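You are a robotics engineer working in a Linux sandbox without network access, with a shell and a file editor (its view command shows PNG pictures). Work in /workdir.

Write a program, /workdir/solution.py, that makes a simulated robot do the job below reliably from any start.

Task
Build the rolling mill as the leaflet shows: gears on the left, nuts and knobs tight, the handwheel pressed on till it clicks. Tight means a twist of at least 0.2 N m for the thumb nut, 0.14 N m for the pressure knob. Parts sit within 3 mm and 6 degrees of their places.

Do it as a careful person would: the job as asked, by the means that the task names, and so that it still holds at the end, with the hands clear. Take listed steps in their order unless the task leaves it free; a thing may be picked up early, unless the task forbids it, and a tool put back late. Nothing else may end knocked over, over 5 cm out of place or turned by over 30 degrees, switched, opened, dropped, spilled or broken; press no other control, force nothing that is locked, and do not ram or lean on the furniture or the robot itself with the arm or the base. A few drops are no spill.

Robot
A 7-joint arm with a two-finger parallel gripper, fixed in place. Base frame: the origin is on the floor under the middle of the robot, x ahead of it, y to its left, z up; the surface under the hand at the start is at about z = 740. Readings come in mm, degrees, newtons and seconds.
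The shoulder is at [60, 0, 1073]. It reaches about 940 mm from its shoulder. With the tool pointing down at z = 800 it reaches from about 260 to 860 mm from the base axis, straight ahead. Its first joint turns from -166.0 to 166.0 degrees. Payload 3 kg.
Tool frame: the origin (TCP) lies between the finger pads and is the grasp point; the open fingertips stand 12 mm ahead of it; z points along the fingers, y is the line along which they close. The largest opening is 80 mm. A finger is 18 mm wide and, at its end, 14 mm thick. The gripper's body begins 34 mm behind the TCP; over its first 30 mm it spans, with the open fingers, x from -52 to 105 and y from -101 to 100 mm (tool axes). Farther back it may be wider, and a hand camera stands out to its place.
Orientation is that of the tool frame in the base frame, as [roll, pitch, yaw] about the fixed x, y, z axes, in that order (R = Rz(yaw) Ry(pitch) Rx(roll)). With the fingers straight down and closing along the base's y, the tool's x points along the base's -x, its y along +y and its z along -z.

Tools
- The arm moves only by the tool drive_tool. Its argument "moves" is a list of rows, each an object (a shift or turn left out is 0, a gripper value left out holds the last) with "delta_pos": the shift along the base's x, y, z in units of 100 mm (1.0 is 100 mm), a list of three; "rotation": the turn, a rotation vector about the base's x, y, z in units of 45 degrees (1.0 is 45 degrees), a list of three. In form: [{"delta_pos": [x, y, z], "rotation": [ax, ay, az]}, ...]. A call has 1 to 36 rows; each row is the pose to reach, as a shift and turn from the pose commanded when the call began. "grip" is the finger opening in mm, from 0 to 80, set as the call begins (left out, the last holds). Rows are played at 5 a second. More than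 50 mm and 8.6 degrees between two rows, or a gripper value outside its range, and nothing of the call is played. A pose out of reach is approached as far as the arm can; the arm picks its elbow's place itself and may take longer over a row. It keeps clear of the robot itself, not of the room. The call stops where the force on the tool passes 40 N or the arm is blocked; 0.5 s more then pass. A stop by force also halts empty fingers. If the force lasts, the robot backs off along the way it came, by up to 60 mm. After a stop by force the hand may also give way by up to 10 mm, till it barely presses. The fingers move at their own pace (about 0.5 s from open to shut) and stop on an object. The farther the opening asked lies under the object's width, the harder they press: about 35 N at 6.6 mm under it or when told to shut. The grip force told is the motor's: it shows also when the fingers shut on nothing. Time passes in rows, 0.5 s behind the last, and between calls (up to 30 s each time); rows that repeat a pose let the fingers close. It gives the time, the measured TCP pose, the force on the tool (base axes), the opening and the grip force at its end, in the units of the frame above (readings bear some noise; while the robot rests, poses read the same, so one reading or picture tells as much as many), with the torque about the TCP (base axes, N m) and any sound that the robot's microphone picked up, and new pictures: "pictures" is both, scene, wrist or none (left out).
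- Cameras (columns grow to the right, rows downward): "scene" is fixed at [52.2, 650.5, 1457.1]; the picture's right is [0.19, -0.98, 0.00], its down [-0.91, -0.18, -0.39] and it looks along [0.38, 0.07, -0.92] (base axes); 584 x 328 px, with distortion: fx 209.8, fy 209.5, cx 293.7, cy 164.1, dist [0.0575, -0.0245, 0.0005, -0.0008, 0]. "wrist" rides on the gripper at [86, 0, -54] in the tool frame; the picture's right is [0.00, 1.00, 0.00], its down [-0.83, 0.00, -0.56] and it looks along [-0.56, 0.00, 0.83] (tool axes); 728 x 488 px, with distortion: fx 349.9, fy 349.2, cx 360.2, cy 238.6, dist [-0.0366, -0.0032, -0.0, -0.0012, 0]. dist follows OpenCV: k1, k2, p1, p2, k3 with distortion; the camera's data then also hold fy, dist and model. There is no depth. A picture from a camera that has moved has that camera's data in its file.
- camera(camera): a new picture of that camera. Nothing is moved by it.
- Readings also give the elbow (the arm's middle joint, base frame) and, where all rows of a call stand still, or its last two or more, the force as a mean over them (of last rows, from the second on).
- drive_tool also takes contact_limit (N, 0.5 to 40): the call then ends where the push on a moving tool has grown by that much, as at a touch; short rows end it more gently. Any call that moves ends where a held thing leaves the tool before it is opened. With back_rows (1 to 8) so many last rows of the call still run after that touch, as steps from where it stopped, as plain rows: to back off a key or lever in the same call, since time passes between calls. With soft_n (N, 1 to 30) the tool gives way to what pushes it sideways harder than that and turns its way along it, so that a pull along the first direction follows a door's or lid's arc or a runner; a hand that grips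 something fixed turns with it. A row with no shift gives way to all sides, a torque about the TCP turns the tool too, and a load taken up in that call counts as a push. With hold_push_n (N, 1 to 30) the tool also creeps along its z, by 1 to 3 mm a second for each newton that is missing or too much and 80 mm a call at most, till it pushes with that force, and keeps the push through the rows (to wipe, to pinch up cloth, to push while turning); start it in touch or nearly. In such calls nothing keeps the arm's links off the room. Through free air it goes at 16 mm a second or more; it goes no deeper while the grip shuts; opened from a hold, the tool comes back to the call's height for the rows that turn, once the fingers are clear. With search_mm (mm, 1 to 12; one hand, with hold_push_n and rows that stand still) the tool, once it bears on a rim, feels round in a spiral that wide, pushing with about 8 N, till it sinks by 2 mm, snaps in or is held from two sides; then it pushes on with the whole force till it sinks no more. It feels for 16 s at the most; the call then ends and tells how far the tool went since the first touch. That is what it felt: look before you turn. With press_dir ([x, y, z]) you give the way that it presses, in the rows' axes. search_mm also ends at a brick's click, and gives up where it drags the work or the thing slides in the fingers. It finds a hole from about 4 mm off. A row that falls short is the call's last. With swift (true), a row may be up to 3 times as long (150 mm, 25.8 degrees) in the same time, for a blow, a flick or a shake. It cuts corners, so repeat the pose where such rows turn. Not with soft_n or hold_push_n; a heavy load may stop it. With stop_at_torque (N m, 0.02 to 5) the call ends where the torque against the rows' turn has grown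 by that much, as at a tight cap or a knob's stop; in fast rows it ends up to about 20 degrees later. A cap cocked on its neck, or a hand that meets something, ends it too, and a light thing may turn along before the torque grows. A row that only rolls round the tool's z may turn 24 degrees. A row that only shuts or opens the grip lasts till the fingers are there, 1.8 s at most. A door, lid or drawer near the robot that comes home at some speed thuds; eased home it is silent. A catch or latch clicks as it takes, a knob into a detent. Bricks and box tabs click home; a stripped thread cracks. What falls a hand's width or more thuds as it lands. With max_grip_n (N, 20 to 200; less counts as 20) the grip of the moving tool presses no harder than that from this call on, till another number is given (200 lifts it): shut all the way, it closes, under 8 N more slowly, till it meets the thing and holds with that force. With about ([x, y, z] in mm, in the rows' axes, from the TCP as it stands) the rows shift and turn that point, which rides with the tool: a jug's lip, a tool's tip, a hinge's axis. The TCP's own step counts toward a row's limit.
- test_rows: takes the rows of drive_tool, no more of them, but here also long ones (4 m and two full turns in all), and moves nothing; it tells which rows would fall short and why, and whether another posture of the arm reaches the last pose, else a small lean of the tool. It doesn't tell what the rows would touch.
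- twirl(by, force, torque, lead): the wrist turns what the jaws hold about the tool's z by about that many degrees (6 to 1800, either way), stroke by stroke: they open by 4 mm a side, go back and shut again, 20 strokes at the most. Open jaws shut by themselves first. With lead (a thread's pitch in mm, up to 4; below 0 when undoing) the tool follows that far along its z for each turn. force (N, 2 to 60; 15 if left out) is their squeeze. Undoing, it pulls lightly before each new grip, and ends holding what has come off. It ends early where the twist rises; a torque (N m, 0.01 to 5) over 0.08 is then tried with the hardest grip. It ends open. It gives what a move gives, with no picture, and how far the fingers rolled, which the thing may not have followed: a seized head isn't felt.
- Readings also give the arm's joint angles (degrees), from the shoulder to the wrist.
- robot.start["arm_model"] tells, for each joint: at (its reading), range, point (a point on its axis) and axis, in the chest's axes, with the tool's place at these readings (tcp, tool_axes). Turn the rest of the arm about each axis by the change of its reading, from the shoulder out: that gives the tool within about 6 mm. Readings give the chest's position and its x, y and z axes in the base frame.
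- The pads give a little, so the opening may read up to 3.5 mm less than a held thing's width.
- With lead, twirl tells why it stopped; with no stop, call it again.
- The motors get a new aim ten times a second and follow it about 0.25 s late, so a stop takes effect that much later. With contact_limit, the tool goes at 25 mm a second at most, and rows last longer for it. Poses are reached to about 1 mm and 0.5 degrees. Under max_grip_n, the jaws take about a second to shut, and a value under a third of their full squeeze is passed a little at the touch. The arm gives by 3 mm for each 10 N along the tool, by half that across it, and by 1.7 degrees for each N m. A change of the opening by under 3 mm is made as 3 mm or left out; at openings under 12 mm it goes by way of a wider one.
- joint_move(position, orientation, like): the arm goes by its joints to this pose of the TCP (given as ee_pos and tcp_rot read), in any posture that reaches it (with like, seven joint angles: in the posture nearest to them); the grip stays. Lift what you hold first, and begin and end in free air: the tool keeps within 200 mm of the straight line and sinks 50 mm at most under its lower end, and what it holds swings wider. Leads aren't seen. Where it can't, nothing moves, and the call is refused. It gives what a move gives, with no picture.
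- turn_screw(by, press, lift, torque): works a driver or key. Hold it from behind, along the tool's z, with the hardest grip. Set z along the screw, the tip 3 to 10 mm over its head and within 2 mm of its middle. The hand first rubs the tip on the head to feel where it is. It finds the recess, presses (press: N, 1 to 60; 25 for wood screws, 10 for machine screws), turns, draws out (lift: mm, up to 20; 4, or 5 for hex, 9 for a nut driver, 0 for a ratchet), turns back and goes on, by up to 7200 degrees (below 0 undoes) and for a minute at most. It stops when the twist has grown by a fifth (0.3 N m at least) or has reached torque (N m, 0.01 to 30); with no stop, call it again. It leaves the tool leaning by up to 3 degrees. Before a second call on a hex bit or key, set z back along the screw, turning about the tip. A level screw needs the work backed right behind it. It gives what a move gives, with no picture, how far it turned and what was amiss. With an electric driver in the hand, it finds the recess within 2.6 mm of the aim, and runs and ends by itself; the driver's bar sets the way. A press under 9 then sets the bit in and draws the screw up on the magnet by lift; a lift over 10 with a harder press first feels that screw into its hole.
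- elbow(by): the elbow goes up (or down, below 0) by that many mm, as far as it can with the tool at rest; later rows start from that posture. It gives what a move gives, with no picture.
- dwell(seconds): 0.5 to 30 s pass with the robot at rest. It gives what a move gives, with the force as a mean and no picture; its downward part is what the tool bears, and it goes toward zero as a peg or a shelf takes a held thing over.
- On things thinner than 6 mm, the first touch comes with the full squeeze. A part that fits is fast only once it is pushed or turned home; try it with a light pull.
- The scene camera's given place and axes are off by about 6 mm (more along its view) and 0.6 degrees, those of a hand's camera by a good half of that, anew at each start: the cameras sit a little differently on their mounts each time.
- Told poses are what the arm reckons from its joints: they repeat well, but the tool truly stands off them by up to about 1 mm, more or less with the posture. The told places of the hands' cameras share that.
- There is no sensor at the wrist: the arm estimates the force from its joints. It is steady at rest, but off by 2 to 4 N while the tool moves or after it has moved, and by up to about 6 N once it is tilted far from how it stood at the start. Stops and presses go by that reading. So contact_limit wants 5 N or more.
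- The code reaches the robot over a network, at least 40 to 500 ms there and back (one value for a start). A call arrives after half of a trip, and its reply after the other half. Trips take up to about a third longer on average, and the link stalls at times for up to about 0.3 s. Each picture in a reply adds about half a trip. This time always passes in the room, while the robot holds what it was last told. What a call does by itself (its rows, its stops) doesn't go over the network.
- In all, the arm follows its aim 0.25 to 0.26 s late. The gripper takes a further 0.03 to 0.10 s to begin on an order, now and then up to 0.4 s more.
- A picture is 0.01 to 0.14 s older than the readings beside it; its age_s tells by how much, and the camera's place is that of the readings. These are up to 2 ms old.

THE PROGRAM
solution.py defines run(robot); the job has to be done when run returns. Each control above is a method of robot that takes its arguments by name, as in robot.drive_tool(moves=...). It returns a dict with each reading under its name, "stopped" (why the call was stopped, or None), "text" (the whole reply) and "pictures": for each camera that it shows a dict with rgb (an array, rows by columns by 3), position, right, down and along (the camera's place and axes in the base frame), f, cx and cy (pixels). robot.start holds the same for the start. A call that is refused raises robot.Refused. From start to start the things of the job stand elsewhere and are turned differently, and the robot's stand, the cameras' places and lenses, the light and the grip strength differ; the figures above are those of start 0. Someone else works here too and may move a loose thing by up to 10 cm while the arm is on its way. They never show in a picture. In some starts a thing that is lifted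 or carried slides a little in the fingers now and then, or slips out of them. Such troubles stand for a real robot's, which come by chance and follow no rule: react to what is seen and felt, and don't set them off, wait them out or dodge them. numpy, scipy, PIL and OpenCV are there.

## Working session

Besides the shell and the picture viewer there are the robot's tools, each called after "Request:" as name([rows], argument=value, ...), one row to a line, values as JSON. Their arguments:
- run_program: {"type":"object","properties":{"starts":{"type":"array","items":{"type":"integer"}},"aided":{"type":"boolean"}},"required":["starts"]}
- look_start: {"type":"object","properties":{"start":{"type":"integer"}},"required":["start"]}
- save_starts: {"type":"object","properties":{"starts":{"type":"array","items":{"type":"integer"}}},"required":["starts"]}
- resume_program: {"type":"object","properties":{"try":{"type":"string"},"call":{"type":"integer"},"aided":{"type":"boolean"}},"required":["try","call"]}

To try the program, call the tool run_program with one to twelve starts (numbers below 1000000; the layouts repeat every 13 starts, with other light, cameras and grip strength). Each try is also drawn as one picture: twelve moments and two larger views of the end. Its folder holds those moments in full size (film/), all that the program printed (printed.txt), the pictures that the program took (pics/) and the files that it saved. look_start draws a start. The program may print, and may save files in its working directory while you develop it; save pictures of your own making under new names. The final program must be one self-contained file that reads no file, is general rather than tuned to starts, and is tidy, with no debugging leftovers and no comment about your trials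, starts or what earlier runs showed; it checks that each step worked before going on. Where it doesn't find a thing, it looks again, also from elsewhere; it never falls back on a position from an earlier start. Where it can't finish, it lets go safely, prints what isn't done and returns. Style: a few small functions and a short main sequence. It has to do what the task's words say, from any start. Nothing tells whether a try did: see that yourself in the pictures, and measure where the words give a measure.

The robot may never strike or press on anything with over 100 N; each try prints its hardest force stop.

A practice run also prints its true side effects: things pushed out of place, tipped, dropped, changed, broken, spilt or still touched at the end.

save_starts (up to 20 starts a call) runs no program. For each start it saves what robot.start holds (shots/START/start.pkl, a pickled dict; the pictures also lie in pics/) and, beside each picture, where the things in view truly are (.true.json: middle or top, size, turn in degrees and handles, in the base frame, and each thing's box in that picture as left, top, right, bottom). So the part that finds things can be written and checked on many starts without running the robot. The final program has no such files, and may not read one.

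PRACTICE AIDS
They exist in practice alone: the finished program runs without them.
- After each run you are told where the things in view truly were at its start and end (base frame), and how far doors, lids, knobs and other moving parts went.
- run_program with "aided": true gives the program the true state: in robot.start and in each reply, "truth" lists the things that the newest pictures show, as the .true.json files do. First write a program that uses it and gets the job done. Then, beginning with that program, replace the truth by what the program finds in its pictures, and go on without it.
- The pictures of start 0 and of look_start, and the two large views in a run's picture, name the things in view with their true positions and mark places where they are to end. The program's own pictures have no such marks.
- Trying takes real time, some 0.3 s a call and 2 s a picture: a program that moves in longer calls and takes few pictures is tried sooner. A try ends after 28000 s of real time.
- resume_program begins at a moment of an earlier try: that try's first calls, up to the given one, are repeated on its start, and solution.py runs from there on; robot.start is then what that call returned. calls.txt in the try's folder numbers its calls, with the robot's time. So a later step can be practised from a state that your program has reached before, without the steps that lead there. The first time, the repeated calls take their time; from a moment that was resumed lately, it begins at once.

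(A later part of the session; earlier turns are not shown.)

```bash
cd /workdir; cat src/e_arm.py src/f_ways.py
```

```text
# ---------------------------------------------------------------- the arm

DOWN = turn(y=180)  # fingers down, the camera on the side of -x and looking towards +x
DOWNWARD = DOWN[:3, 2]
LENS = shift(86, 0, -54) @ turn(y=-34.2)  # the hand camera in the tool's frame, looking along its z
HAND = Shape([Block(*([(x * thick, y * 102, z) for x, y in SQUARE] for thick, z in ((19, -34), (31, -60))), PAPER),
              box(PAPER, 62, 204, -105, -60), box(PAPER, 25, 32, -85, -49, -39.5), box(PAPER, 56, 20, -98, -75, 53),
              box(BLACK, 45, 45, -25, 1).at(LENS), rod(PAPER, 104, -235, -105)])


class Joints:
    """The arm's kinematics, from the model that the robot gives."""

    def __init__(self, start):
        model = start["arm_model"]
        chest = pose(np.array(start["chest axes"]).T, start["chest position"])
        self.zero, self.limits = np.array(model["at"], float), np.array(model["range"], float)
        self.points, self.axes = moved(chest, model["point"]), unit(np.array(model["axis"]) @ chest[:3, :3].T)
        self.tool = chest @ pose(np.array(model["tool_axes"]).T, model["tcp"])
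        self.shoulder = self.points[0]

    def forward(self, angles):
        """The tool's pose, and each joint's place and axis."""
        frame, points, axes = np.eye(4), [], []
        for point, axis, by in zip(self.points, self.axes, np.radians(angles - self.zero)):
            points.append(frame[:3, :3] @ point + frame[:3, 3])
            axes.append(frame[:3, :3] @ axis)
            rotation = cv2.Rodrigues(axis * by)[0]
            frame = frame @ pose(rotation, point - rotation @ point)
        return frame @ self.tool, np.array(points), np.array(axes)

    def solve(self, goal, angles):
        """Angles near the given ones that reach the goal with the third joint left as it is, or None."""
        angles, others = np.array(angles, float), [0, 1, 3, 4, 5, 6]
        for _ in range(25):
            tool, points, axes = self.forward(angles)
            miss = np.r_[(goal[:3, 3] - tool[:3, 3]) / 300, cv2.Rodrigues(goal[:3, :3] @ tool[:3, :3].T)[0].ravel()]
            if norm(miss) < 2e-3:
                return angles
            jacobian = np.c_[np.cross(axes, tool[:3, 3] - points) / 300, axes][others].T
            step = np.linalg.solve(jacobian.T @ jacobian + 1e-3 * np.eye(6), jacobian.T @ miss)
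            angles[others] += np.degrees(step) / max(1, 2 * abs(step).max())
        return None

    def follow(self, angles, goals, swing=None):
        """The angles at each of the goals in turn, while the third joint goes to `swing`; None if one is out of reach."""
        chain, creep = [np.array(angles, float)], 0 if swing is None else (swing - angles[2]) / len(goals)
        for goal in goals:
            chain.append(self.solve(goal, chain[-1] + creep * np.eye(7)[2]))
            if chain[-1] is None:
                return None
        return np.array(chain[1:])

    def slack(self, chain):
        """How far the angles stay from the joints' limits and from a stretched elbow."""
        return min((chain - self.limits[:, 0]).min(), (self.limits[:, 1] - chain).min(), chain[:, 3].min() - 38)

    def near(self, goal):
        """Whether the goal leaves the wrist within the arm's length."""
        return norm(goal[:3, 3] - 207 * goal[:3, 2] - self.shoulder) < 805

    def winding(self, goal):
        """About how far the goal winds the last joint from the middle of its range."""
        return abs((heading(goal[:3, 3] - self.shoulder) - heading(-goal[:3, 0]) - self.limits[6].mean() + 180) % 360 - 180)

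    def posture(self, goals):
        """Elbow-up angles for goals that follow each other, or None."""
        if not all(map(self.near, goals)):
            return None
        bearing, roll_middle = heading(goals[0][:3, 3] - self.shoulder), self.limits[6].mean()
        best, best_cost = None, np.inf
        for swing in (0, 25, -25, 50, -50, 75, -75):
            chain = self.follow([bearing - swing, 20, swing, 115, 0, 55, bearing - heading(-goals[0][:3, 0])], goals)
            if chain is not None and abs(np.diff(chain, axis=0)).max(initial=0) < 90:
                chain[:, 6] -= 360 * round((chain[:, 6].mean() - roll_middle) / 360)
                cost = abs(swing) + 6 * max(0, 12 - self.slack(chain))
                if self.slack(chain) > 3 and cost < best_cost:
                    best, best_cost = chain, cost
            if best_cost <= abs(swing) + 25:
                break
        return best


class Arm:
    """The robot's controls, and what it holds."""

    def __init__(self, robot):
        self.robot, self.joints, self.mount = robot, Joints(robot.start), np.eye(4)
        self.held, self.lost, self.in_hand, self.held_gap, self.sounds = None, None, np.eye(4), 0.0, ""
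        self.note(robot.start)

    def note(self, reply):
        """Takes in the readings; gives why the call was stopped, or None."""
        self.reply, self.gap, self.force = reply, reply["finger_gap"], np.array(reply["contact_force"])
        self.tool = pose(Rotation.from_euler("xyz", reply["tcp_rot"], degrees=True).as_matrix(), reply["ee_pos"])
        self.angles, self.sounds = np.array(reply["joint angles"], float), self.sounds + str(reply.get("heard") or "")
        if self.held:
            self.held.frame = self.tool @ self.in_hand
            if self.gap < self.held_gap - 5:
                self.lost, self.held = self.held, None
                raise Trouble(f"the {NAMES[self.lost.kind]} slipped out of the fingers")
        return reply["stopped"]

    def call(self, control, **arguments):
        try:
            return self.note(getattr(self.robot, control)(**arguments))
        except self.robot.Refused as refusal:
            raise Trouble(refusal) from None

    def drive(self, way, spin, count, **options):
        """Shifts and turns the tool in so many even rows; gives why it stopped short, or None."""
        for first in range(0, count, 34):
            parts = np.arange(1, min(34, count - first) + 1) / count
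            rows = [{"delta_pos": (way * part / 100).tolist(), "rotation": (spin * part / 45).tolist()} for part in parts]
            stopped = self.call("drive_tool", moves=rows + rows[-1:], **options)
            if stopped:
                return stopped
        return None

    def line(self, goal, step=30, **options):
        way, spin = goal[:3, 3] - self.tool[:3, 3], rotvec(goal @ inv(self.tool))
        return self.drive(way, spin, int(max(norm(way) / step, norm(spin) / 8)) + 1, **options)

    def trace(self, goals):
        """Takes the tool through poses that lie a row apart; gives why it stopped short, or None."""
        for first in range(0, len(goals), 20):
            rows = [{"delta_pos": ((goal - self.tool)[:3, 3] / 100).tolist(), "rotation": (rotvec(goal @ inv(self.tool)) / 45).tolist()}
                    for goal in goals[first:first + 20]]
            stopped = self.call("drive_tool", moves=rows + rows[-1:])
            if stopped:
                return stopped
        return None

    def settle(self, goal, step=30):
        """Moves straight to the goal and takes out what is left of the miss."""
        for _ in range(2):
            if apart(goal, self.tool) < 0.5 and norm(rotvec(goal @ inv(self.tool))) < 0.4:
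                return
            stopped = self.line(goal, step)
            if stopped:
                raise Trouble(stopped)

    def press(self, way, distance, limit, step=2.0):
        """Pushes on along the way, till the force against the tool reaches the limit, and eases off; gives the distance left."""
        start, rest, left = self.tool[:3, 3], self.force, distance
        for _ in range(6):
            spare, before = limit - (rest - self.force) @ way, left
            if spare < 4 or left < 0.6:
                break
            stopped = self.drive(way * left, np.zeros(3), int(left / step) + 1, contact_limit=float(np.clip(spare, 5, 38)))
            left = distance - (self.tool[:3, 3] - start) @ way
            if stopped and before - left < 1:
                break
        push = (rest - self.force) @ way
        if push > 7:
            self.drive(-way * 0.25 * push, np.zeros(3), 2)
        return left

    def roll(self, by, step=24, sink=0.0, **options):
        return self.drive(self.tool[:3, 2] * sink, self.tool[:3, 2] * by, int(abs(by) / step) + 1, **options)

    def swing(self, goal, angles):
        """Goes to a pose by the joints, in the posture nearest to the angles."""
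        yaw = heading(goal[:3, 0])
        level = turn(z=-yaw) @ goal
        tilts = [heading((level[1, 1], -level[1, 2])), heading((level[0, 0], -level[2, 0])), yaw]
        return self.call("joint_move", position=goal[:3, 3].tolist(), orientation=tilts, like=angles.tolist())

    def grip(self, gap):
        self.call("drive_tool", moves=[{}] * 3, grip=float(min(gap, 80)))

    def hold(self, thing, grip):
        """Shuts the fingers on a thing, which they draw into their middle."""
        self.grip(0)
        if abs(self.gap - grip.width) > 2.5:
            raise Trouble(f"the fingers did not close on the {NAMES[thing.kind]}")
        miss = inv(self.tool) @ thing.frame @ grip.tool
        self.in_hand = shift(miss[0, 3], 0, miss[2, 3]) @ turn(y=rotvec(miss)[1]) @ inv(grip.tool)
        self.held, self.held_gap = thing, self.gap

    def release(self, gap):
        self.held = None
        self.grip(gap)

    def look(self):
        reply = self.robot.camera(camera="wrist")
        return View(reply["pictures"]["wrist"], self.mount, self.tool, self.gap)


# ---------------------------------------------------------------- free ways, and places to look from

def raised(frame, height):
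    return shift(z=max(0.0, height - frame[2, 3])) @ frame


def aimed(target, bearing, lean, distance):
    """The tool's pose that has the camera look at the target, along the bearing and `lean` off straight down."""
    return shift(*target) @ turn(z=bearing) @ turn(y=-lean) @ DOWN @ shift(z=-distance) @ inv(LENS)


def polar(tool):
    """A pose as its bearing, reach and height from the robot's foot, two angles of lean, and its roll."""
    local = turn(z=-heading(tool[:3, 3])) @ tool
    lean = unit(np.cross(DOWNWARD, local[:3, 2])) * angle(DOWNWARD, local[:3, 2])
    return np.r_[heading(tool[:3, 3]), local[0, 3], local[2, 3], lean[:2], heading((inv(turn(*lean) @ DOWN) @ local)[:, 0])]


def arc(start, end, roll):
    """Poses a row apart that lead round the robot from start to end, while the tool rolls by about `roll`."""
    def poses(count):
        return [turn(z=bearing) @ shift(reach, 0, height) @ turn(x, y) @ DOWN @ turn(z=z)
                for bearing, reach, height, x, y, z in np.linspace(first, last, count + 1)]

    first, last = polar(start), polar(end)
    last[5] += 360 * round((first[5] + roll - last[5]) / 360)
    rough = poses(12)
    return poses(int(12 * max(max(apart(a, b) / 42, norm(rotvec(a @ inv(b))) / 7.6) for a, b in zip(rough, rough[1:]))) + 1)[1:]


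def hand_shapes(gap):
    return [(finger_shape(round(gap)), np.eye(4)), (HAND, np.eye(4))]


def headroom(tool, shapes):
    """How far the shapes that ride on the tool stay above the table."""
    return min((shape.corners @ (tool[2] @ frame)[:3]).min() + (tool[2] @ frame)[3] for shape, frame in shapes) - TABLE


class Ways:
    """Tells where the hand and the arm have room among the things known just now."""

    def __init__(self, arm, bench):
        self.arm, self.joints = arm, arm.joints
        self.cloud = np.vstack([np.zeros((0, 3))] + [moved(thing.frame, thing.shape.skin)
                                                     for thing in bench.things if thing is not arm.held])
        self.load = hand_shapes(arm.gap) + ([(arm.held.shape, arm.in_hand)] if arm.held else [])

    def room(self, tool, shapes):
        """The gap that the shapes which ride on the tool leave to the things; the hand's body counts as 3 mm stouter."""
        local = moved(inv(tool), self.cloud[abs(self.cloud - tool[:3, 3]).max(1) < 260])
        return min(shape.room(moved(inv(frame), local), 30) - 3 * (shape is HAND) for shape, frame in shapes)

    def hand_room(self, tool):
        return min(headroom(tool, self.load), self.room(tool, self.load))

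    def arm_room(self, angles):
        """The gap that the forearm and the wrist leave to the table and the things."""
        points = self.joints.forward(angles)[1]
        balls = np.vstack([np.linspace(points[3], points[4], 8), (points[4] + points[6]) / 2])
        tall = self.cloud[self.cloud[:, 2] > balls[:, 2].min() - 110]
        return min(balls[:, 2].min() - TABLE, norm(tall[:, None] - balls, axis=2).min(initial=1e3)) - 58

    def reaches(self, goals):
        chain = self.joints.posture(goals)
        return chain is not None and min(map(self.arm_room, chain)) > 0

    def route(self, goals):
        """The lowest free way to the first goal, in a posture that serves the others too: the pose to rise to,
        the poses from there to over the goal, and the posture at their end. None if there is none."""
        arm, goal = self.arm, goals[0]
        for height in TABLE + np.array([0, 60, 85, 110, 140, 170, 200, 240, 280, 330, 390]):
            start, end = raised(arm.tool, height), raised(goal, height)
            if min(self.hand_room(start), self.hand_room(end)) < 14:
                continue
            first, last = self.joints.follow(arm.angles, [start]), self.joints.posture([end, *goals])
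            if first is None or last is None:
                continue
            path = arc(start, end, last[0, 6] - first[0, 6])
            chain = self.joints.follow(first[0], path, last[0, 2])
            if chain is None or min(map(self.arm_room, chain)) < 20:
                continue
            halves = [pose(a[:3, :3], (a + b)[:3, 3] / 2) for a, b in zip(path, [start] + path)]
            if all(self.hand_room(tool) > 13 for tool in path + halves):
                return start, path, last[0]
        return None


def travel(arm, bench, *goals):
    """Goes to the first goal through free air; where the rows fall short, by the joints from high up."""
    route = Ways(arm, bench).route(goals)
    if route is None:
        raise Trouble("no free way leads there")
    start, path, posture = route
    if apart(start, arm.tool) > 1:
        arm.line(start)
    stopped = arm.trace(path)
    if stopped and "force" not in stopped:
        arm.line(raised(arm.tool, TABLE + 330))
        stopped = arm.swing(raised(goals[0], TABLE + 330), posture)
    if not stopped and apart(arm.tool, goals[0]) > 3:
        stopped = arm.line(goals[0])
    if stopped:
        raise Trouble(stopped)


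def spread(arm, bench, gap):
    """Sets the empty fingers to an opening, after rising to where there is room for that."""
    ways, gaps = Ways(arm, bench), np.linspace(arm.gap, min(gap, 80), 3)
    if abs(gaps[2] - gaps[0]) > 1.5:
        rise = next(z for z in range(0, 600, 15) if all(ways.room(shift(z=z) @ arm.tool, hand_shapes(each)) > 6 for each in gaps))
        if rise:
            arm.line(shift(z=rise) @ arm.tool)
        arm.grip(gap)


def look_around(arm, bench, target, count, distance=240, about=None):
    """Pictures of a place from directions well apart, in which little hides it (or the thing that it is about)."""
    ways, views = Ways(arm, bench), []
    marks = moved(about.frame, about.shape.skin[::7]) if about else target + np.c_[15 * SQUARE, [0] * 4]
    bearing, others = heading(target - arm.joints.shoulder), [thing for thing in bench.things if thing is not about]
    options = []
    for turned, lean in itertools.product(range(0, 360, 45), (8, 32, 48)):
        tool = aimed(target, bearing + turned, lean, distance)
        eye = moved(tool, LENS[:3, 3])
        hidden = np.any([each.shape.hides(moved(inv(each.frame), marks), moved(inv(each.frame), eye)) for each in others] +
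                        [np.zeros(len(marks))], 0).mean()
        options.append((tool, eye, -100 * hidden - 0.4 * abs(lean - 32) - 0.03 * norm(rotvec(tool @ inv(arm.tool)))
                        - 0.4 * max(0, arm.joints.winding(tool) - 135)))
    while options and len(views) < count:
        spread = [min([60] + [angle(eye - target, view.eye - target) for view in views]) for _, eye, _ in options]
        tool, _, _ = options.pop(int(np.argmax([option[2] + more for option, more in zip(options, spread)])))
        if ways.hand_room(tool) > 25 and ways.route([tool]):
            travel(arm, bench, tool)
            views.append(arm.look())
    return views


# ---------------------------------------------------------------- taking stock

def overlook(arm, bench, targets, distance, turned=180):
    """Pictures from straight above those of the targets that the hand gets to."""
    views = []
    for target in targets:
        ways, bearing = Ways(arm, bench), heading(target - arm.joints.shoulder)
        for more, lean in ((turned, 0), (180, -15), (180, 15), (180, -30)):
            tool = aimed(target, bearing + more, lean, distance)
            if ways.hand_room(tool) > 25 and ways.route([tool]):
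                travel(arm, bench, tool)
                views.append(arm.look())
                break
    return views


def find_mill(arm, bench):
    """Looks over the table from high up for the mill's base and the leaflet."""
    arm.line(raised(arm.tool, TABLE + 390), grip=80)
    views, foot = [], shift(*arm.joints.shoulder[:2], TABLE)
    for reach, bearings in ((560, (85, 55, 25, -5)), (660, (100, 70, 40, 10, -20, -50))):
        views += overlook(arm, bench, [moved(foot @ turn(z=bearing), (reach, 0, 0)) for bearing in bearings], 480)
        bench.table = find_table(views)
        bench.search(views, ["mill"])
        if bench.one("mill"):
            break
    mill = bench.one("mill")
    if not mill:
        raise Trouble("the mill's base was not found")
    mill.frame, mill.loose = shift(*mill.frame[:2, 3], TABLE) @ turn(z=heading(mill.frame[:, 0])), False
    bench.note_leaflet(views)
    return views


def true_camera(arm, bench, views):
    """Fits the mill's base and the camera's mount together, from all sides and from where the hand will work."""
    mill = bench.one("mill")
    around, close = look_around(arm, bench, mill.middle, 4, 280, mill), []
    for yaw in range(0, 360, 90):
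        tool = mill.frame @ turn(z=yaw) @ shift(-15, 0, 175) @ DOWN
        if Ways(arm, bench).route([tool]):
            travel(arm, bench, tool)
            close.append(arm.look())
    bench.prepare(views + around + close, mill)
    used = around + showing_views(views, mill.middle)
    for more, blurs in (([], (8, 6, 4, 4, 3, 2, 2, 2, 1.5)), (close, (4, 3, 2, 2, 1.5, 1.5, 1, 1, 1))):
        for view in more:
            view.mount = around[0].mount
        mill.frame = fit(used + more, mill.shape, mill.frame, LEVEL, blurs=blurs, calibrate=True)
    arm.mount = around[0].mount
    for view in views:
        view.mount = arm.mount
    if judge(around, mill.shape, mill.frame).edges < 0.4:
        raise Trouble("the camera could not be trued on the mill's base")
    return around


def survey(arm, bench, earlier=(), turned=180):
    """Looks over the table round the mill, and finds what is missing."""
    mill = bench.one("mill").frame
    places = [(-270, -110), (-270, 90), (0, 110), (290, 130), (290, -110), (0, -170)]
    views = overlook(arm, bench, [moved(mill, (x, y, 0)) for x, y in places], 360, turned)
    if earlier:
        bench.table = find_table(views + earlier)
        bench.note_leaflet(views + earlier)
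    bench.search(views + list(earlier), COUNTS)
    return views


def locate(arm, bench, kind):
    """A loose part of the kind, as it shows from near by just now, and those views."""
    turns, mill = itertools.cycle((180, 90, 270)), bench.one("mill")
    spread(arm, bench, 80)
    for _ in range(9):
        doubtful = [thing for thing in bench.loose(*lookalikes(kind)) if len(bench.all(thing.kind)) > COUNTS[thing.kind]]
        known = sorted(bench.loose(kind), key=lambda thing: (thing.rank, apart(thing.frame, mill.frame))) or doubtful
        if not known:
            survey(arm, bench, turned=next(turns))
            continue
        spot = known[0].middle
        views = look_around(arm, bench, spot, 2, 210, known[0])
        thing = bench.review(views, known[0])
        bench.update(views)
        if thing and thing.kind == kind:
            return thing, views
        if not thing and kind in bench.missing():
            bench.update(look_around(arm, bench, spot, 2, 380))
    raise Trouble(f"no {NAMES[kind]} was found")
```

```bash
cd /workdir; cat src/g_grips.py src/h_job.py
```

```text
# ---------------------------------------------------------------- choosing grips and places

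Grip = namedtuple("Grip", "tool width cost", defaults=[0])  # the tool's pose in the part's frame, and the width it closes to
Pick = namedtuple("Pick", "frame grip skew opening")  # the skew turns the hand off the grip; the part turns to suit it
Place = namedtuple("Place", "base seat entry")  # a part's pose in a thing's frame, and how far from there they first touch
ACROSS, ALONG, HOVER = turn(z=90) @ DOWN, turn(z=180) @ DOWN, 45


def top_grips(height, width, *ways):
    return [Grip(shift(z=height + back) @ way, width, 3 * back) for back in (0, 2, 4, 6) for way in ways]


MOUNTING_GRIPS = {
    "short": top_grips(14, 25, ACROSS), "tall": top_grips(26, 25, ACROSS), "black": top_grips(14, 25, ACROSS),
    "grooved": top_grips(0, 31.8, ALONG, DOWN), "plain": top_grips(0, 31.8, ALONG, DOWN), "bridge": top_grips(26.5, 13.8, ALONG),
    "nut": top_grips(14, 25.3, ALONG), "knob": top_grips(-5, 32.2, ALONG), "wheel": top_grips(27, 23.5, ALONG),
}


def bearing_pinches(height, top):
    return [(shift(z=height / 2) @ ACROSS, 25, 12), (shift(z=top / 2) @ ON_END, top, 12),
            *((shift(x, 0, height / 2), 40, 9) for x in (-11.1, 11.1))]


# Where else a part can be pinched (along the frame's y), how wide it is there, and how far short the fingers may stay.
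PINCHES = {
    "short": bearing_pinches(18, 18), "tall": bearing_pinches(33, 33), "black": bearing_pinches(18, 28),
    "grooved": [(UPRIGHT, 31.8, 6)], "plain": [(UPRIGHT, 31.8, 6)], "bridge": [(shift(z=25), 13.8, 6)],
    "nut": [(shift(z=9), 25.3, 12)], "knob": [(shift(z=-6.3), 32.2, 6), (shift(z=-24.3), 10, 6)], "wheel": [(shift(z=25), 23.5, 6)],
}


@lru_cache
def moving_grips(kind):
    return [Grip(frame @ half @ turn(y=pivot) @ shift(aside, 0, -back), width, 2 * back + 5 * abs(aside) + 8 * number)
            for number, (frame, width, spare) in enumerate(PINCHES[kind]) for half in HALF_TURNS for pivot in range(0, 360, 6)
            for back in range(0, spare + 1, 3) for aside in (0, -6, 6)]


def awkward(tool):
    """A cost for the hand's lean, which counts more where one finger is lower than the other."""
    return angle(tool[:3, 2], DOWNWARD) ** 2 / 40 + 40 * abs(tool[2, 1])


def fits(ways, tool, opening, margin):
    """Whether the open hand can come straight down to the pose."""
    shapes = hand_shapes(opening)
    return headroom(tool, shapes) > 1 and all(ways.room(shift(z=z) @ tool, shapes) > margin for z in (0, 15, 30))


def clearing(thing, grips):
    """The grips that keep the hand off the table, each with the thing's frame as turned for it and the tool's pose."""
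    frames = thing.frame @ np.array(ALIKE[thing.kind])
    for grip in grips:
        tools = frames @ grip.tool
        for i in np.flatnonzero((tools[:, 2, 2] < -0.4) & (abs(tools[:, 2, 1]) < 0.55)):
            if headroom(tools[i], hand_shapes(grip.width + 6)) > 1:
                yield grip, frames[i], tools[i]


def picks(ways, thing, grips, skews=(0,)):
    """The ways to take a thing by one of the grips, the best first."""
    costs = [(grip.cost + awkward(tool) + (ways.joints.winding(tool) / 80) ** 3, grip, frame) for grip, frame, tool in clearing(thing, grips)]
    options = [(cost + 2 * abs(skew) + 8 * narrower, frame, grip, skew, more, margin) for cost, grip, frame in costs
               for skew in skews for narrower, (more, margin) in enumerate(((20, 2.2), (12, 2.2), (6, 1.2)))]
    for _, frame, grip, skew, more, margin in sorted(options, key=lambda option: option[0]):
        pick = Pick(frame, grip, skew, grip.width + more)
        tool = approach(frame, pick)
        if ways.joints.near(tool) and fits(ways, tool, pick.opening, margin) and ways.reaches([shift(z=HOVER) @ tool, tool]):
            yield pick


def approach(frame, pick):
    """The tool's pose for a pick of a part that lies at the frame."""
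    tool = frame @ pick.grip.tool
    return pose((turn(z=pick.skew) @ tool)[:3, :3], tool[:3, 3])


def roomy_spots(ways, bench, near):
    """A few free spots on the table that are easy to reach, the best first."""
    mill, axis = bench.one("mill").frame, np.arange(-400, 401.0, 20)
    spots = moved(mill, np.stack(np.meshgrid(axis, axis[axis < 130], 0), -1).reshape(-1, 3))
    spots = spots[(abs(norm((spots - ways.joints.shoulder)[:, :2], axis=1) - 560) < 130) & (bench.table.outside(spots) < -60)]
    cloud = ways.cloud[ways.cloud[:, 2] < TABLE + 140][::5]
    room = np.array([(norm(cloud[:, :2] - spot[:2], axis=1) - 0.6 * (cloud[:, 2] - TABLE)).min() for spot in spots])
    merit, found = np.minimum(room, 75) - 0.04 * norm(spots - near, axis=1), []
    for i in np.argsort(-merit):
        if room[i] > 32 and len(found) < 4 and all(norm(spots[i] - spot) > 70 for spot in found):
            found.append(spots[i])
    return found


def places(ways, bench, thing, rank):
    """Where the thing could be set down to lie in the way of that rank; a knob stands upright in the holder."""
    holder, mill = bench.one("holder"), bench.one("mill")
    if thing.kind == "knob" and rank == 0:
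        seats = [shift(0, y, 55.5) for y in (-35, 35) if holder]
        return [Place(holder, seat @ spin, 11.7) for seat in seats for spin in SPINS
                if all(apart(holder.frame @ seat, knob.frame) > 25 for knob in bench.all("knob") if knob is not thing)]
    rest = resting(thing.kind, RESTS[thing.kind][rank][0])
    return [Place(None, shift(*spot) @ turn(z=heading(mill.frame[:, 0]) + yaw) @ rest, 0)
            for spot in roomy_spots(ways, bench, thing.middle) for yaw in (0, 180, 90, 270, 45, 135, 225, 315)]


def seat_of(place):
    return place.base.frame @ place.seat if place.base else place.seat


def tipped(thing, place, grip):
    """The place, and on the table also those at which the part is let go tipped about the pinch and falls flat."""
    def grounded(by):
        seat = place.seat @ grip.tool @ turn(y=by) @ inv(grip.tool)
        return shift(z=TABLE - moved(seat, thing.shape.corners)[:, 2].min()) @ seat

    yield 0, place
    for side in () if place.base else (-1, 1):
        for tip in range(12, 49, 12):
            if np.diff([moved(grounded(side * (tip + more)), thing.shape.middle)[2] for more in (0, 10)]) < 0:
                break
            yield tip, place._replace(seat=grounded(side * tip))


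def handy_end(thing, place, grip):
    """The cost of letting go of that grip at the place, and the place as tipped for it; None if the hand meets the table."""
    ends = [(awkward(tool) + 3 * tip, each) for tip, each in tipped(thing, place, grip) for tool in [seat_of(each) @ grip.tool]
            if tool[2, 2] < -0.4 and abs(tool[2, 1]) < 0.35 and headroom(tool, hand_shapes(grip.width + 14)) > 1]
    return min(ends, key=lambda end: end[0], default=None)


def place_for(ways, thing, options, grip):
    """The first of the places at which the hand can let go of that grip, or None."""
    for _, place in filter(None, (handy_end(thing, option, grip) for option in options)):
        tool = seat_of(place) @ grip.tool
        if ways.joints.near(tool) and fits(ways, tool, grip.width + 14, 3) and ways.reaches([shift(z=HOVER) @ tool, tool]):
            return place
    return None


def plan_move(arm, bench, thing):
    """A pick and a place that leave the thing lying in a handier way, or at least at a handier spot."""
    ways = Ways(arm, bench)
    takeable = [grip for grip in moving_grips(thing.kind) if next(clearing(thing, [grip]), None)]
    for rank in range(thing.rank + 1):
        options = places(ways, bench, thing, rank)
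        ends = [(grip, handy_end(thing, options[0], grip)) for grip in takeable if options]
        grips = [grip._replace(cost=grip.cost + end[0]) for grip, end in ends if end]
        for pick in itertools.islice(picks(ways, thing, grips, (0, -12, 12, -24, 24)), 40):
            place = place_for(ways, thing, options, pick.grip)
            if place:
                return pick, place
    raise Trouble(f"the {NAMES[thing.kind]} lies where the hand cannot take it")


# ---------------------------------------------------------------- taking, carrying and setting down

def take(arm, bench, thing, pick, views):
    """Takes a thing up, after a last look from right above it."""
    thing.frame, tool = pick.frame, approach(pick.frame, pick)
    spread(arm, bench, pick.opening)
    travel(arm, bench, shift(z=HOVER) @ tool, tool)
    view = arm.look()
    bench.prepare(views + [view], thing)
    frame = fit([view], thing.shape, thing.frame, LEVEL, blurs=(5, 3, 2, 1.5, 1.5))
    if judge([view], thing.shape, frame).paint < 0.4 or apart(frame, thing.frame) > 4:
        raise Trouble(f"the {NAMES[thing.kind]} is no longer where it was")
    thing.frame = fit(views + [view], thing.shape, frame, LEVEL, blurs=(2, 1.5, 1))
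    arm.settle(shift(z=HOVER - 10) @ approach(thing.frame, pick))
    if arm.press(DOWNWARD, HOVER - 10, 9, 4) > 2:
        raise Trouble(f"the fingers met something on their way to the {NAMES[thing.kind]}")
    thing.frame = approach(thing.frame, pick) @ inv(pick.grip.tool)
    arm.hold(thing, pick.grip)
    arm.line(shift(z=30) @ arm.tool, 10)


def check_hold(arm, bench, view):
    """Sees whether the held part has slid down between the fingers, and if so by how much."""
    thing, ways = arm.held, ANY_WAY[[2] if askew(arm.tool, DOWN) < 20 else [0, 2]]
    bench.prepare([view], *bench.things)
    starts = [shift(*slide * way) @ thing.frame for slide in (0, 4, 8, 12) for way in (DOWNWARD, arm.tool[:3, 2])[:len(ways)]]
    frames = [fit([view], thing.shape, frame, ways, arm.tool, (4, 3, 2, 2, 1.5, 1.5)) for frame in starts]
    best = max(frames, key=lambda frame: judge([view], thing.shape, frame).merit)
    if apart(best, thing.frame) > 3:
        thing.frame, arm.in_hand = best, inv(arm.tool) @ best


def bring(arm, bench, place):
    """Carries the held part to just before its place, and lines it up by sight."""
    def tool(lead):
        return seat_of(place) @ (shift(z=lead) if place.base else np.eye(4)) @ inv(arm.in_hand)

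    travel(arm, bench, tool(place.entry + 16), tool(place.entry))
    view = arm.look()
    check_hold(arm, bench, view)
    if place.base and place.base.loose:
        bench.prepare([view], place.base)
        if not borne_out(place.base, refit([view], place.base)):
            raise Trouble(f"the {NAMES[place.base.kind]} is no longer where it was")
    arm.settle(tool(place.entry + 3), 10)


def let_go(arm, opening, rise=30):
    arm.release(opening)
    arm.line(shift(z=rise) @ arm.tool, 15)


def set_down(arm, bench, place):
    """Sets the held part on the table or stands it in the holder."""
    thing, seat = arm.held, seat_of(place)
    if place.base:
        bring(arm, bench, place)
    else:
        travel(arm, bench, shift(z=20) @ seat @ inv(arm.in_hand), seat @ inv(arm.in_hand))
    arm.press(DOWNWARD, (thing.frame - seat)[2, 3] + 1.5, 7)
    if place.base and (thing.frame - seat)[2, 3] > place.entry - 3:
        raise Trouble(f"the {NAMES[thing.kind]} did not go into the {NAMES[place.base.kind]}")
    let_go(arm, arm.gap + 14)
    thing.frame = seat


def fetch(arm, bench, kind):
    """Takes a part of the kind in the grip that mounting needs. One that lies badly is first set down better."""
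    for _ in range(6):
        thing, views = locate(arm, bench, kind)
        pick = next(picks(Ways(arm, bench), thing, MOUNTING_GRIPS[kind]), None) if thing.rank == 0 else None
        if pick:
            take(arm, bench, thing, pick, views)
            return thing
        pick, place = plan_move(arm, bench, thing)
        take(arm, bench, thing, pick, views)
        set_down(arm, bench, place)
    raise Trouble(f"the {NAMES[kind]} could not be set down handily")


# ---------------------------------------------------------------- the leaflet's steps

def pair(kind, z, y=0.0):
    return [(kind, shift(side * SIDE, side * y, z)) for side in (1, -1)]


STEPS = [*pair("short", SILL), ("grooved", shift(z=44)), *pair("tall", 44), ("plain", shift(z=77)), *pair("black", 77.5),
         ("bridge", shift(z=106)), *pair("nut", 117.5, POST_Y), *pair("knob", 156.5), ("wheel", shift(65, 0, 77) @ LYING @ turn(z=180))]

# From how far before its seat a part is pushed, how near it must get while held, with what force,
# and how low the hand may go for that (in the mill's frame).
Fitting = namedtuple("Fitting", "entry near force lowest", defaults=[0])
FITTINGS = dict(short=Fitting(79.5, 60, 33, 76), tall=Fitting(61.5, 40, 33, 75), black=Fitting(28, 20, 33, 107),
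                grooved=Fitting(88, 2.8, 18), plain=Fitting(55, 2.8, 18), bridge=Fitting(28, 2.8, 35),
                nut=Fitting(16.5, 11.5, 7), knob=Fitting(12.7, 12, 7), wheel=Fitting(18.5, 2.8, 33))
Thread = namedtuple("Thread", "hand top opening torque")  # the heights of the hand and of the top when tight
THREADS = dict(nut=Thread(16, 15, 34, 0.3), knob=Thread(-2, 0, 42, 0.25))
WOUND_BACK, WOUND_UP = -175, 95  # the last joint's angles between which a stroke goes


def mill_place(arm, bench, seat):
    """The held part's place on the mill, turned as suits the arm; one that gets screwed leaves room for a whole stroke."""
    kind, ways = arm.held.kind, Ways(arm, bench)
    options = []
    for number, alike in enumerate(ALIKE[kind] if ALIKE[kind] is SPINS else ALIKE[kind][:1 + (ALIKE[kind] is not ROLLS)]):
        place = Place(bench.one("mill"), seat @ alike, FITTINGS[kind].entry)
        goals = [seat_of(place) @ shift(z=lead) @ inv(arm.in_hand) for lead in (place.entry + 16, 0)]
        chain = ways.joints.posture(goals)
        if chain is not None and ways.hand_room(goals[0]) > 5:
            options.append((abs(chain[0, 6] - WOUND_BACK) if kind in THREADS else number, number, place))
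            if kind not in THREADS:
                break
    if not options:
        raise Trouble(f"the arm cannot bring the {NAMES[kind]} to its place")
    return min(options)[2]


def insert(arm, bench, place):
    """Pushes the held part towards its seat; gives whether it went in, and else draws it back."""
    thing, fitting, seat = arm.held, FITTINGS[arm.held.kind], seat_of(place)
    bring(arm, bench, place)
    start, way, arm.sounds = arm.tool, -seat[:3, 2], ""
    arm.press(way, min((inv(seat) @ thing.frame)[2, 3] + 3, arm.tool[2, 3] - TABLE - fitting.lowest), fitting.force)
    went_in = (inv(seat) @ thing.frame)[2, 3] < fitting.near
    if went_in and thing.kind in THREADS:
        stroke(arm, thing, THREADS[thing.kind].torque)
    if went_in and (thing.kind in THREADS or thing.kind == "wheel"):
        went_in = arm.press(-way, 4, 7, 1) > 1.5
    if not went_in:
        arm.line(pose(arm.tool[:3, :3], start[:3, 3] - 10 * way), 10)
    return went_in


def put_in(arm, bench, kind, seat):
    """Fetches a part and leaves it in its place, though perhaps not yet home."""
    thing = fetch(arm, bench, kind)
    if not any(insert(arm, bench, mill_place(arm, bench, seat)) for _ in range(3)):
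        raise Trouble(f"the {NAMES[kind]} did not go into its place")
    thing.loose = False
    arm.release(arm.gap + 9)
    if kind not in THREADS:
        arm.line(arm.tool @ shift(z=-30), 15)
    return thing


def feel_top(arm, bench, tool, above, gap, force):
    """Comes down with the fingertips towards a pose; gives how much higher than that they are stopped."""
    spread(arm, bench, gap)
    travel(arm, bench, shift(z=above) @ tool, tool)
    arm.settle(shift(z=above) @ tool)
    beyond = 4 + 0.3 * force
    return arm.press(DOWNWARD, above + beyond, force) - beyond


def push_home(arm, bench, thing, seat):
    """Pushes a bearing down. A short one lies too deep for the hand, so one finger reaches in from the side."""
    mill, side, top = bench.one("mill").frame, np.sign(seat[0, 3]), seat[2, 3] + 2 * thing.shape.half[2]
    above = thing.frame[2, 3] - TABLE - seat[2, 3] + 8
    if thing.kind == "short":
        tools = [mill @ shift(side * out, -27, top - 1) @ turn(z=90 - 90 * side) @ turn(y=lean) @ DOWN @ shift(9, 0, -12)
                 for lean, out in ((45, 47.5), (40, 50.4), (35, 55), (30, 59.7))]
        tool = next((tool for tool in tools if Ways(arm, bench).reaches([shift(z=110) @ tool, tool])), tools[-1])
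        high = feel_top(arm, bench, tool, above + 2, 40, 35)
    else:
        high = feel_top(arm, bench, mill @ shift(seat[0, 3], 0, top + 12) @ ACROSS, above, 0, 35)
    thing.frame = mill @ shift(z=max(high, 0)) @ seat
    if high > 3:
        raise Trouble(f"the {NAMES[thing.kind]} stays {high:.0f} mm above its seat")


def stroke(arm, thing, torque, slowly=False):
    """Turns a nut or knob on about its own axis; gives whether it held against the torque."""
    about = (thing.frame - arm.tool)[:3, 3] * (1, 1, 0)
    by, step = (24, 3) if slowly else (WOUND_UP - arm.angles[6], 18)
    return "torque" in (arm.roll(by, step, by / 290, stop_at_torque=torque, about=about.tolist()) or "")


def regrip(arm, thing, thread, axis):
    """Opens, winds the wrist back and takes hold again."""
    arm.release(thread.opening)
    arm.roll(WOUND_BACK - arm.angles[6])
    arm.settle(shift(*axis[:3, 3]) @ shift(z=thread.hand) @ turn(z=heading(-arm.tool[:3, 0])) @ DOWN, 5)
    arm.grip(0)
    if abs(arm.gap - MOUNTING_GRIPS[thing.kind][0].width) > 3:
        arm.lost = thing
        raise Trouble(f"the {NAMES[thing.kind]} is not on its thread")


def tighten(arm, bench, thing, seat):
    """Screws a nut or knob down till it holds against the torque twice running, and feels that it is down."""
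    thread, axis, holds = THREADS[thing.kind], bench.one("mill").frame @ seat, 0
    thing.frame = axis
    if norm((arm.tool - axis)[:2, 3]) > 4 or arm.tool[2, 3] > axis[2, 3] + thread.hand + 22:
        spread(arm, bench, thread.opening)
        travel(arm, bench, axis @ shift(z=thread.hand) @ ALONG)
    for _ in range(16):
        regrip(arm, thing, thread, axis)
        holds = holds + 1 if stroke(arm, thing, thread.torque, slowly=holds > 0) else 0
        if holds == 3:
            break
    let_go(arm, thread.opening, 28)
    top = shift(*axis[:3, 3]) @ shift(z=thread.top + 12) @ turn(z=heading(-arm.tool[:3, 0])) @ DOWN
    high = feel_top(arm, bench, top, 13, 13, 7)
    if high > 2.5:
        raise Trouble(f"the {NAMES[thing.kind]} stays {high:.0f} mm above its seat")


def recover(arm, bench):
    """Gets the hand free and empty after a trouble, and looks for a part that was lost."""
    arm.line(shift(z=40) @ arm.tool, 15)
    if arm.held:
        ways, grip = Ways(arm, bench), Grip(inv(arm.in_hand), arm.gap)
        options = (place_for(ways, arm.held, places(ways, bench, arm.held, rank), grip) for rank in range(len(RESTS[arm.held.kind])))
        place = next(filter(None, options), None)
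        if not place:
            raise Trouble(f"there is no place to set the {NAMES[arm.held.kind]} down")
        set_down(arm, bench, place)
    if arm.lost:
        spot, arm.lost = bench.drop(arm.lost) or np.r_[arm.lost.middle[:2], TABLE], None
        spread(arm, bench, 80)
        bench.update(look_around(arm, bench, spot, 3, 330))


def mount(arm, bench, kind, seat):
    """Does one step, and takes it up again after a trouble."""
    thing = None
    for attempt in range(8):
        try:
            if attempt:
                recover(arm, bench)
            if thing not in bench.things:
                thing = put_in(arm, bench, kind, seat)
            if kind in THREADS:
                tighten(arm, bench, thing, seat)
            elif kind in ("short", "tall", "black"):
                push_home(arm, bench, thing, seat)
            return
        except Trouble as trouble:
            print(f"Trying again: {trouble}.")
    raise Trouble(f"the {NAMES[kind]} could not be mounted")


def withdraw(arm, bench):
    """Leaves the hand empty and well above the work."""
    for _ in range(3):
        try:
            arm.lost = None
            recover(arm, bench)
            arm.line(raised(arm.tool, TABLE + 260))
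            return
        except Trouble as trouble:
            print(f"Trying again: {trouble}.")


def run(robot):
    arm, bench, steps = Arm(robot), Bench(), list(STEPS)
    try:
        views = find_mill(arm, bench)
        views += true_camera(arm, bench, views)
        survey(arm, bench, views)
        del views
        while steps:
            mount(arm, bench, *steps[0])
            del steps[0]
        print("The rolling mill is built.")
    except Trouble as trouble:
        print(f"Stopped: {trouble}. Not mounted: {', '.join(NAMES[kind] for kind, _ in steps)}.")
    withdraw(arm, bench)
```

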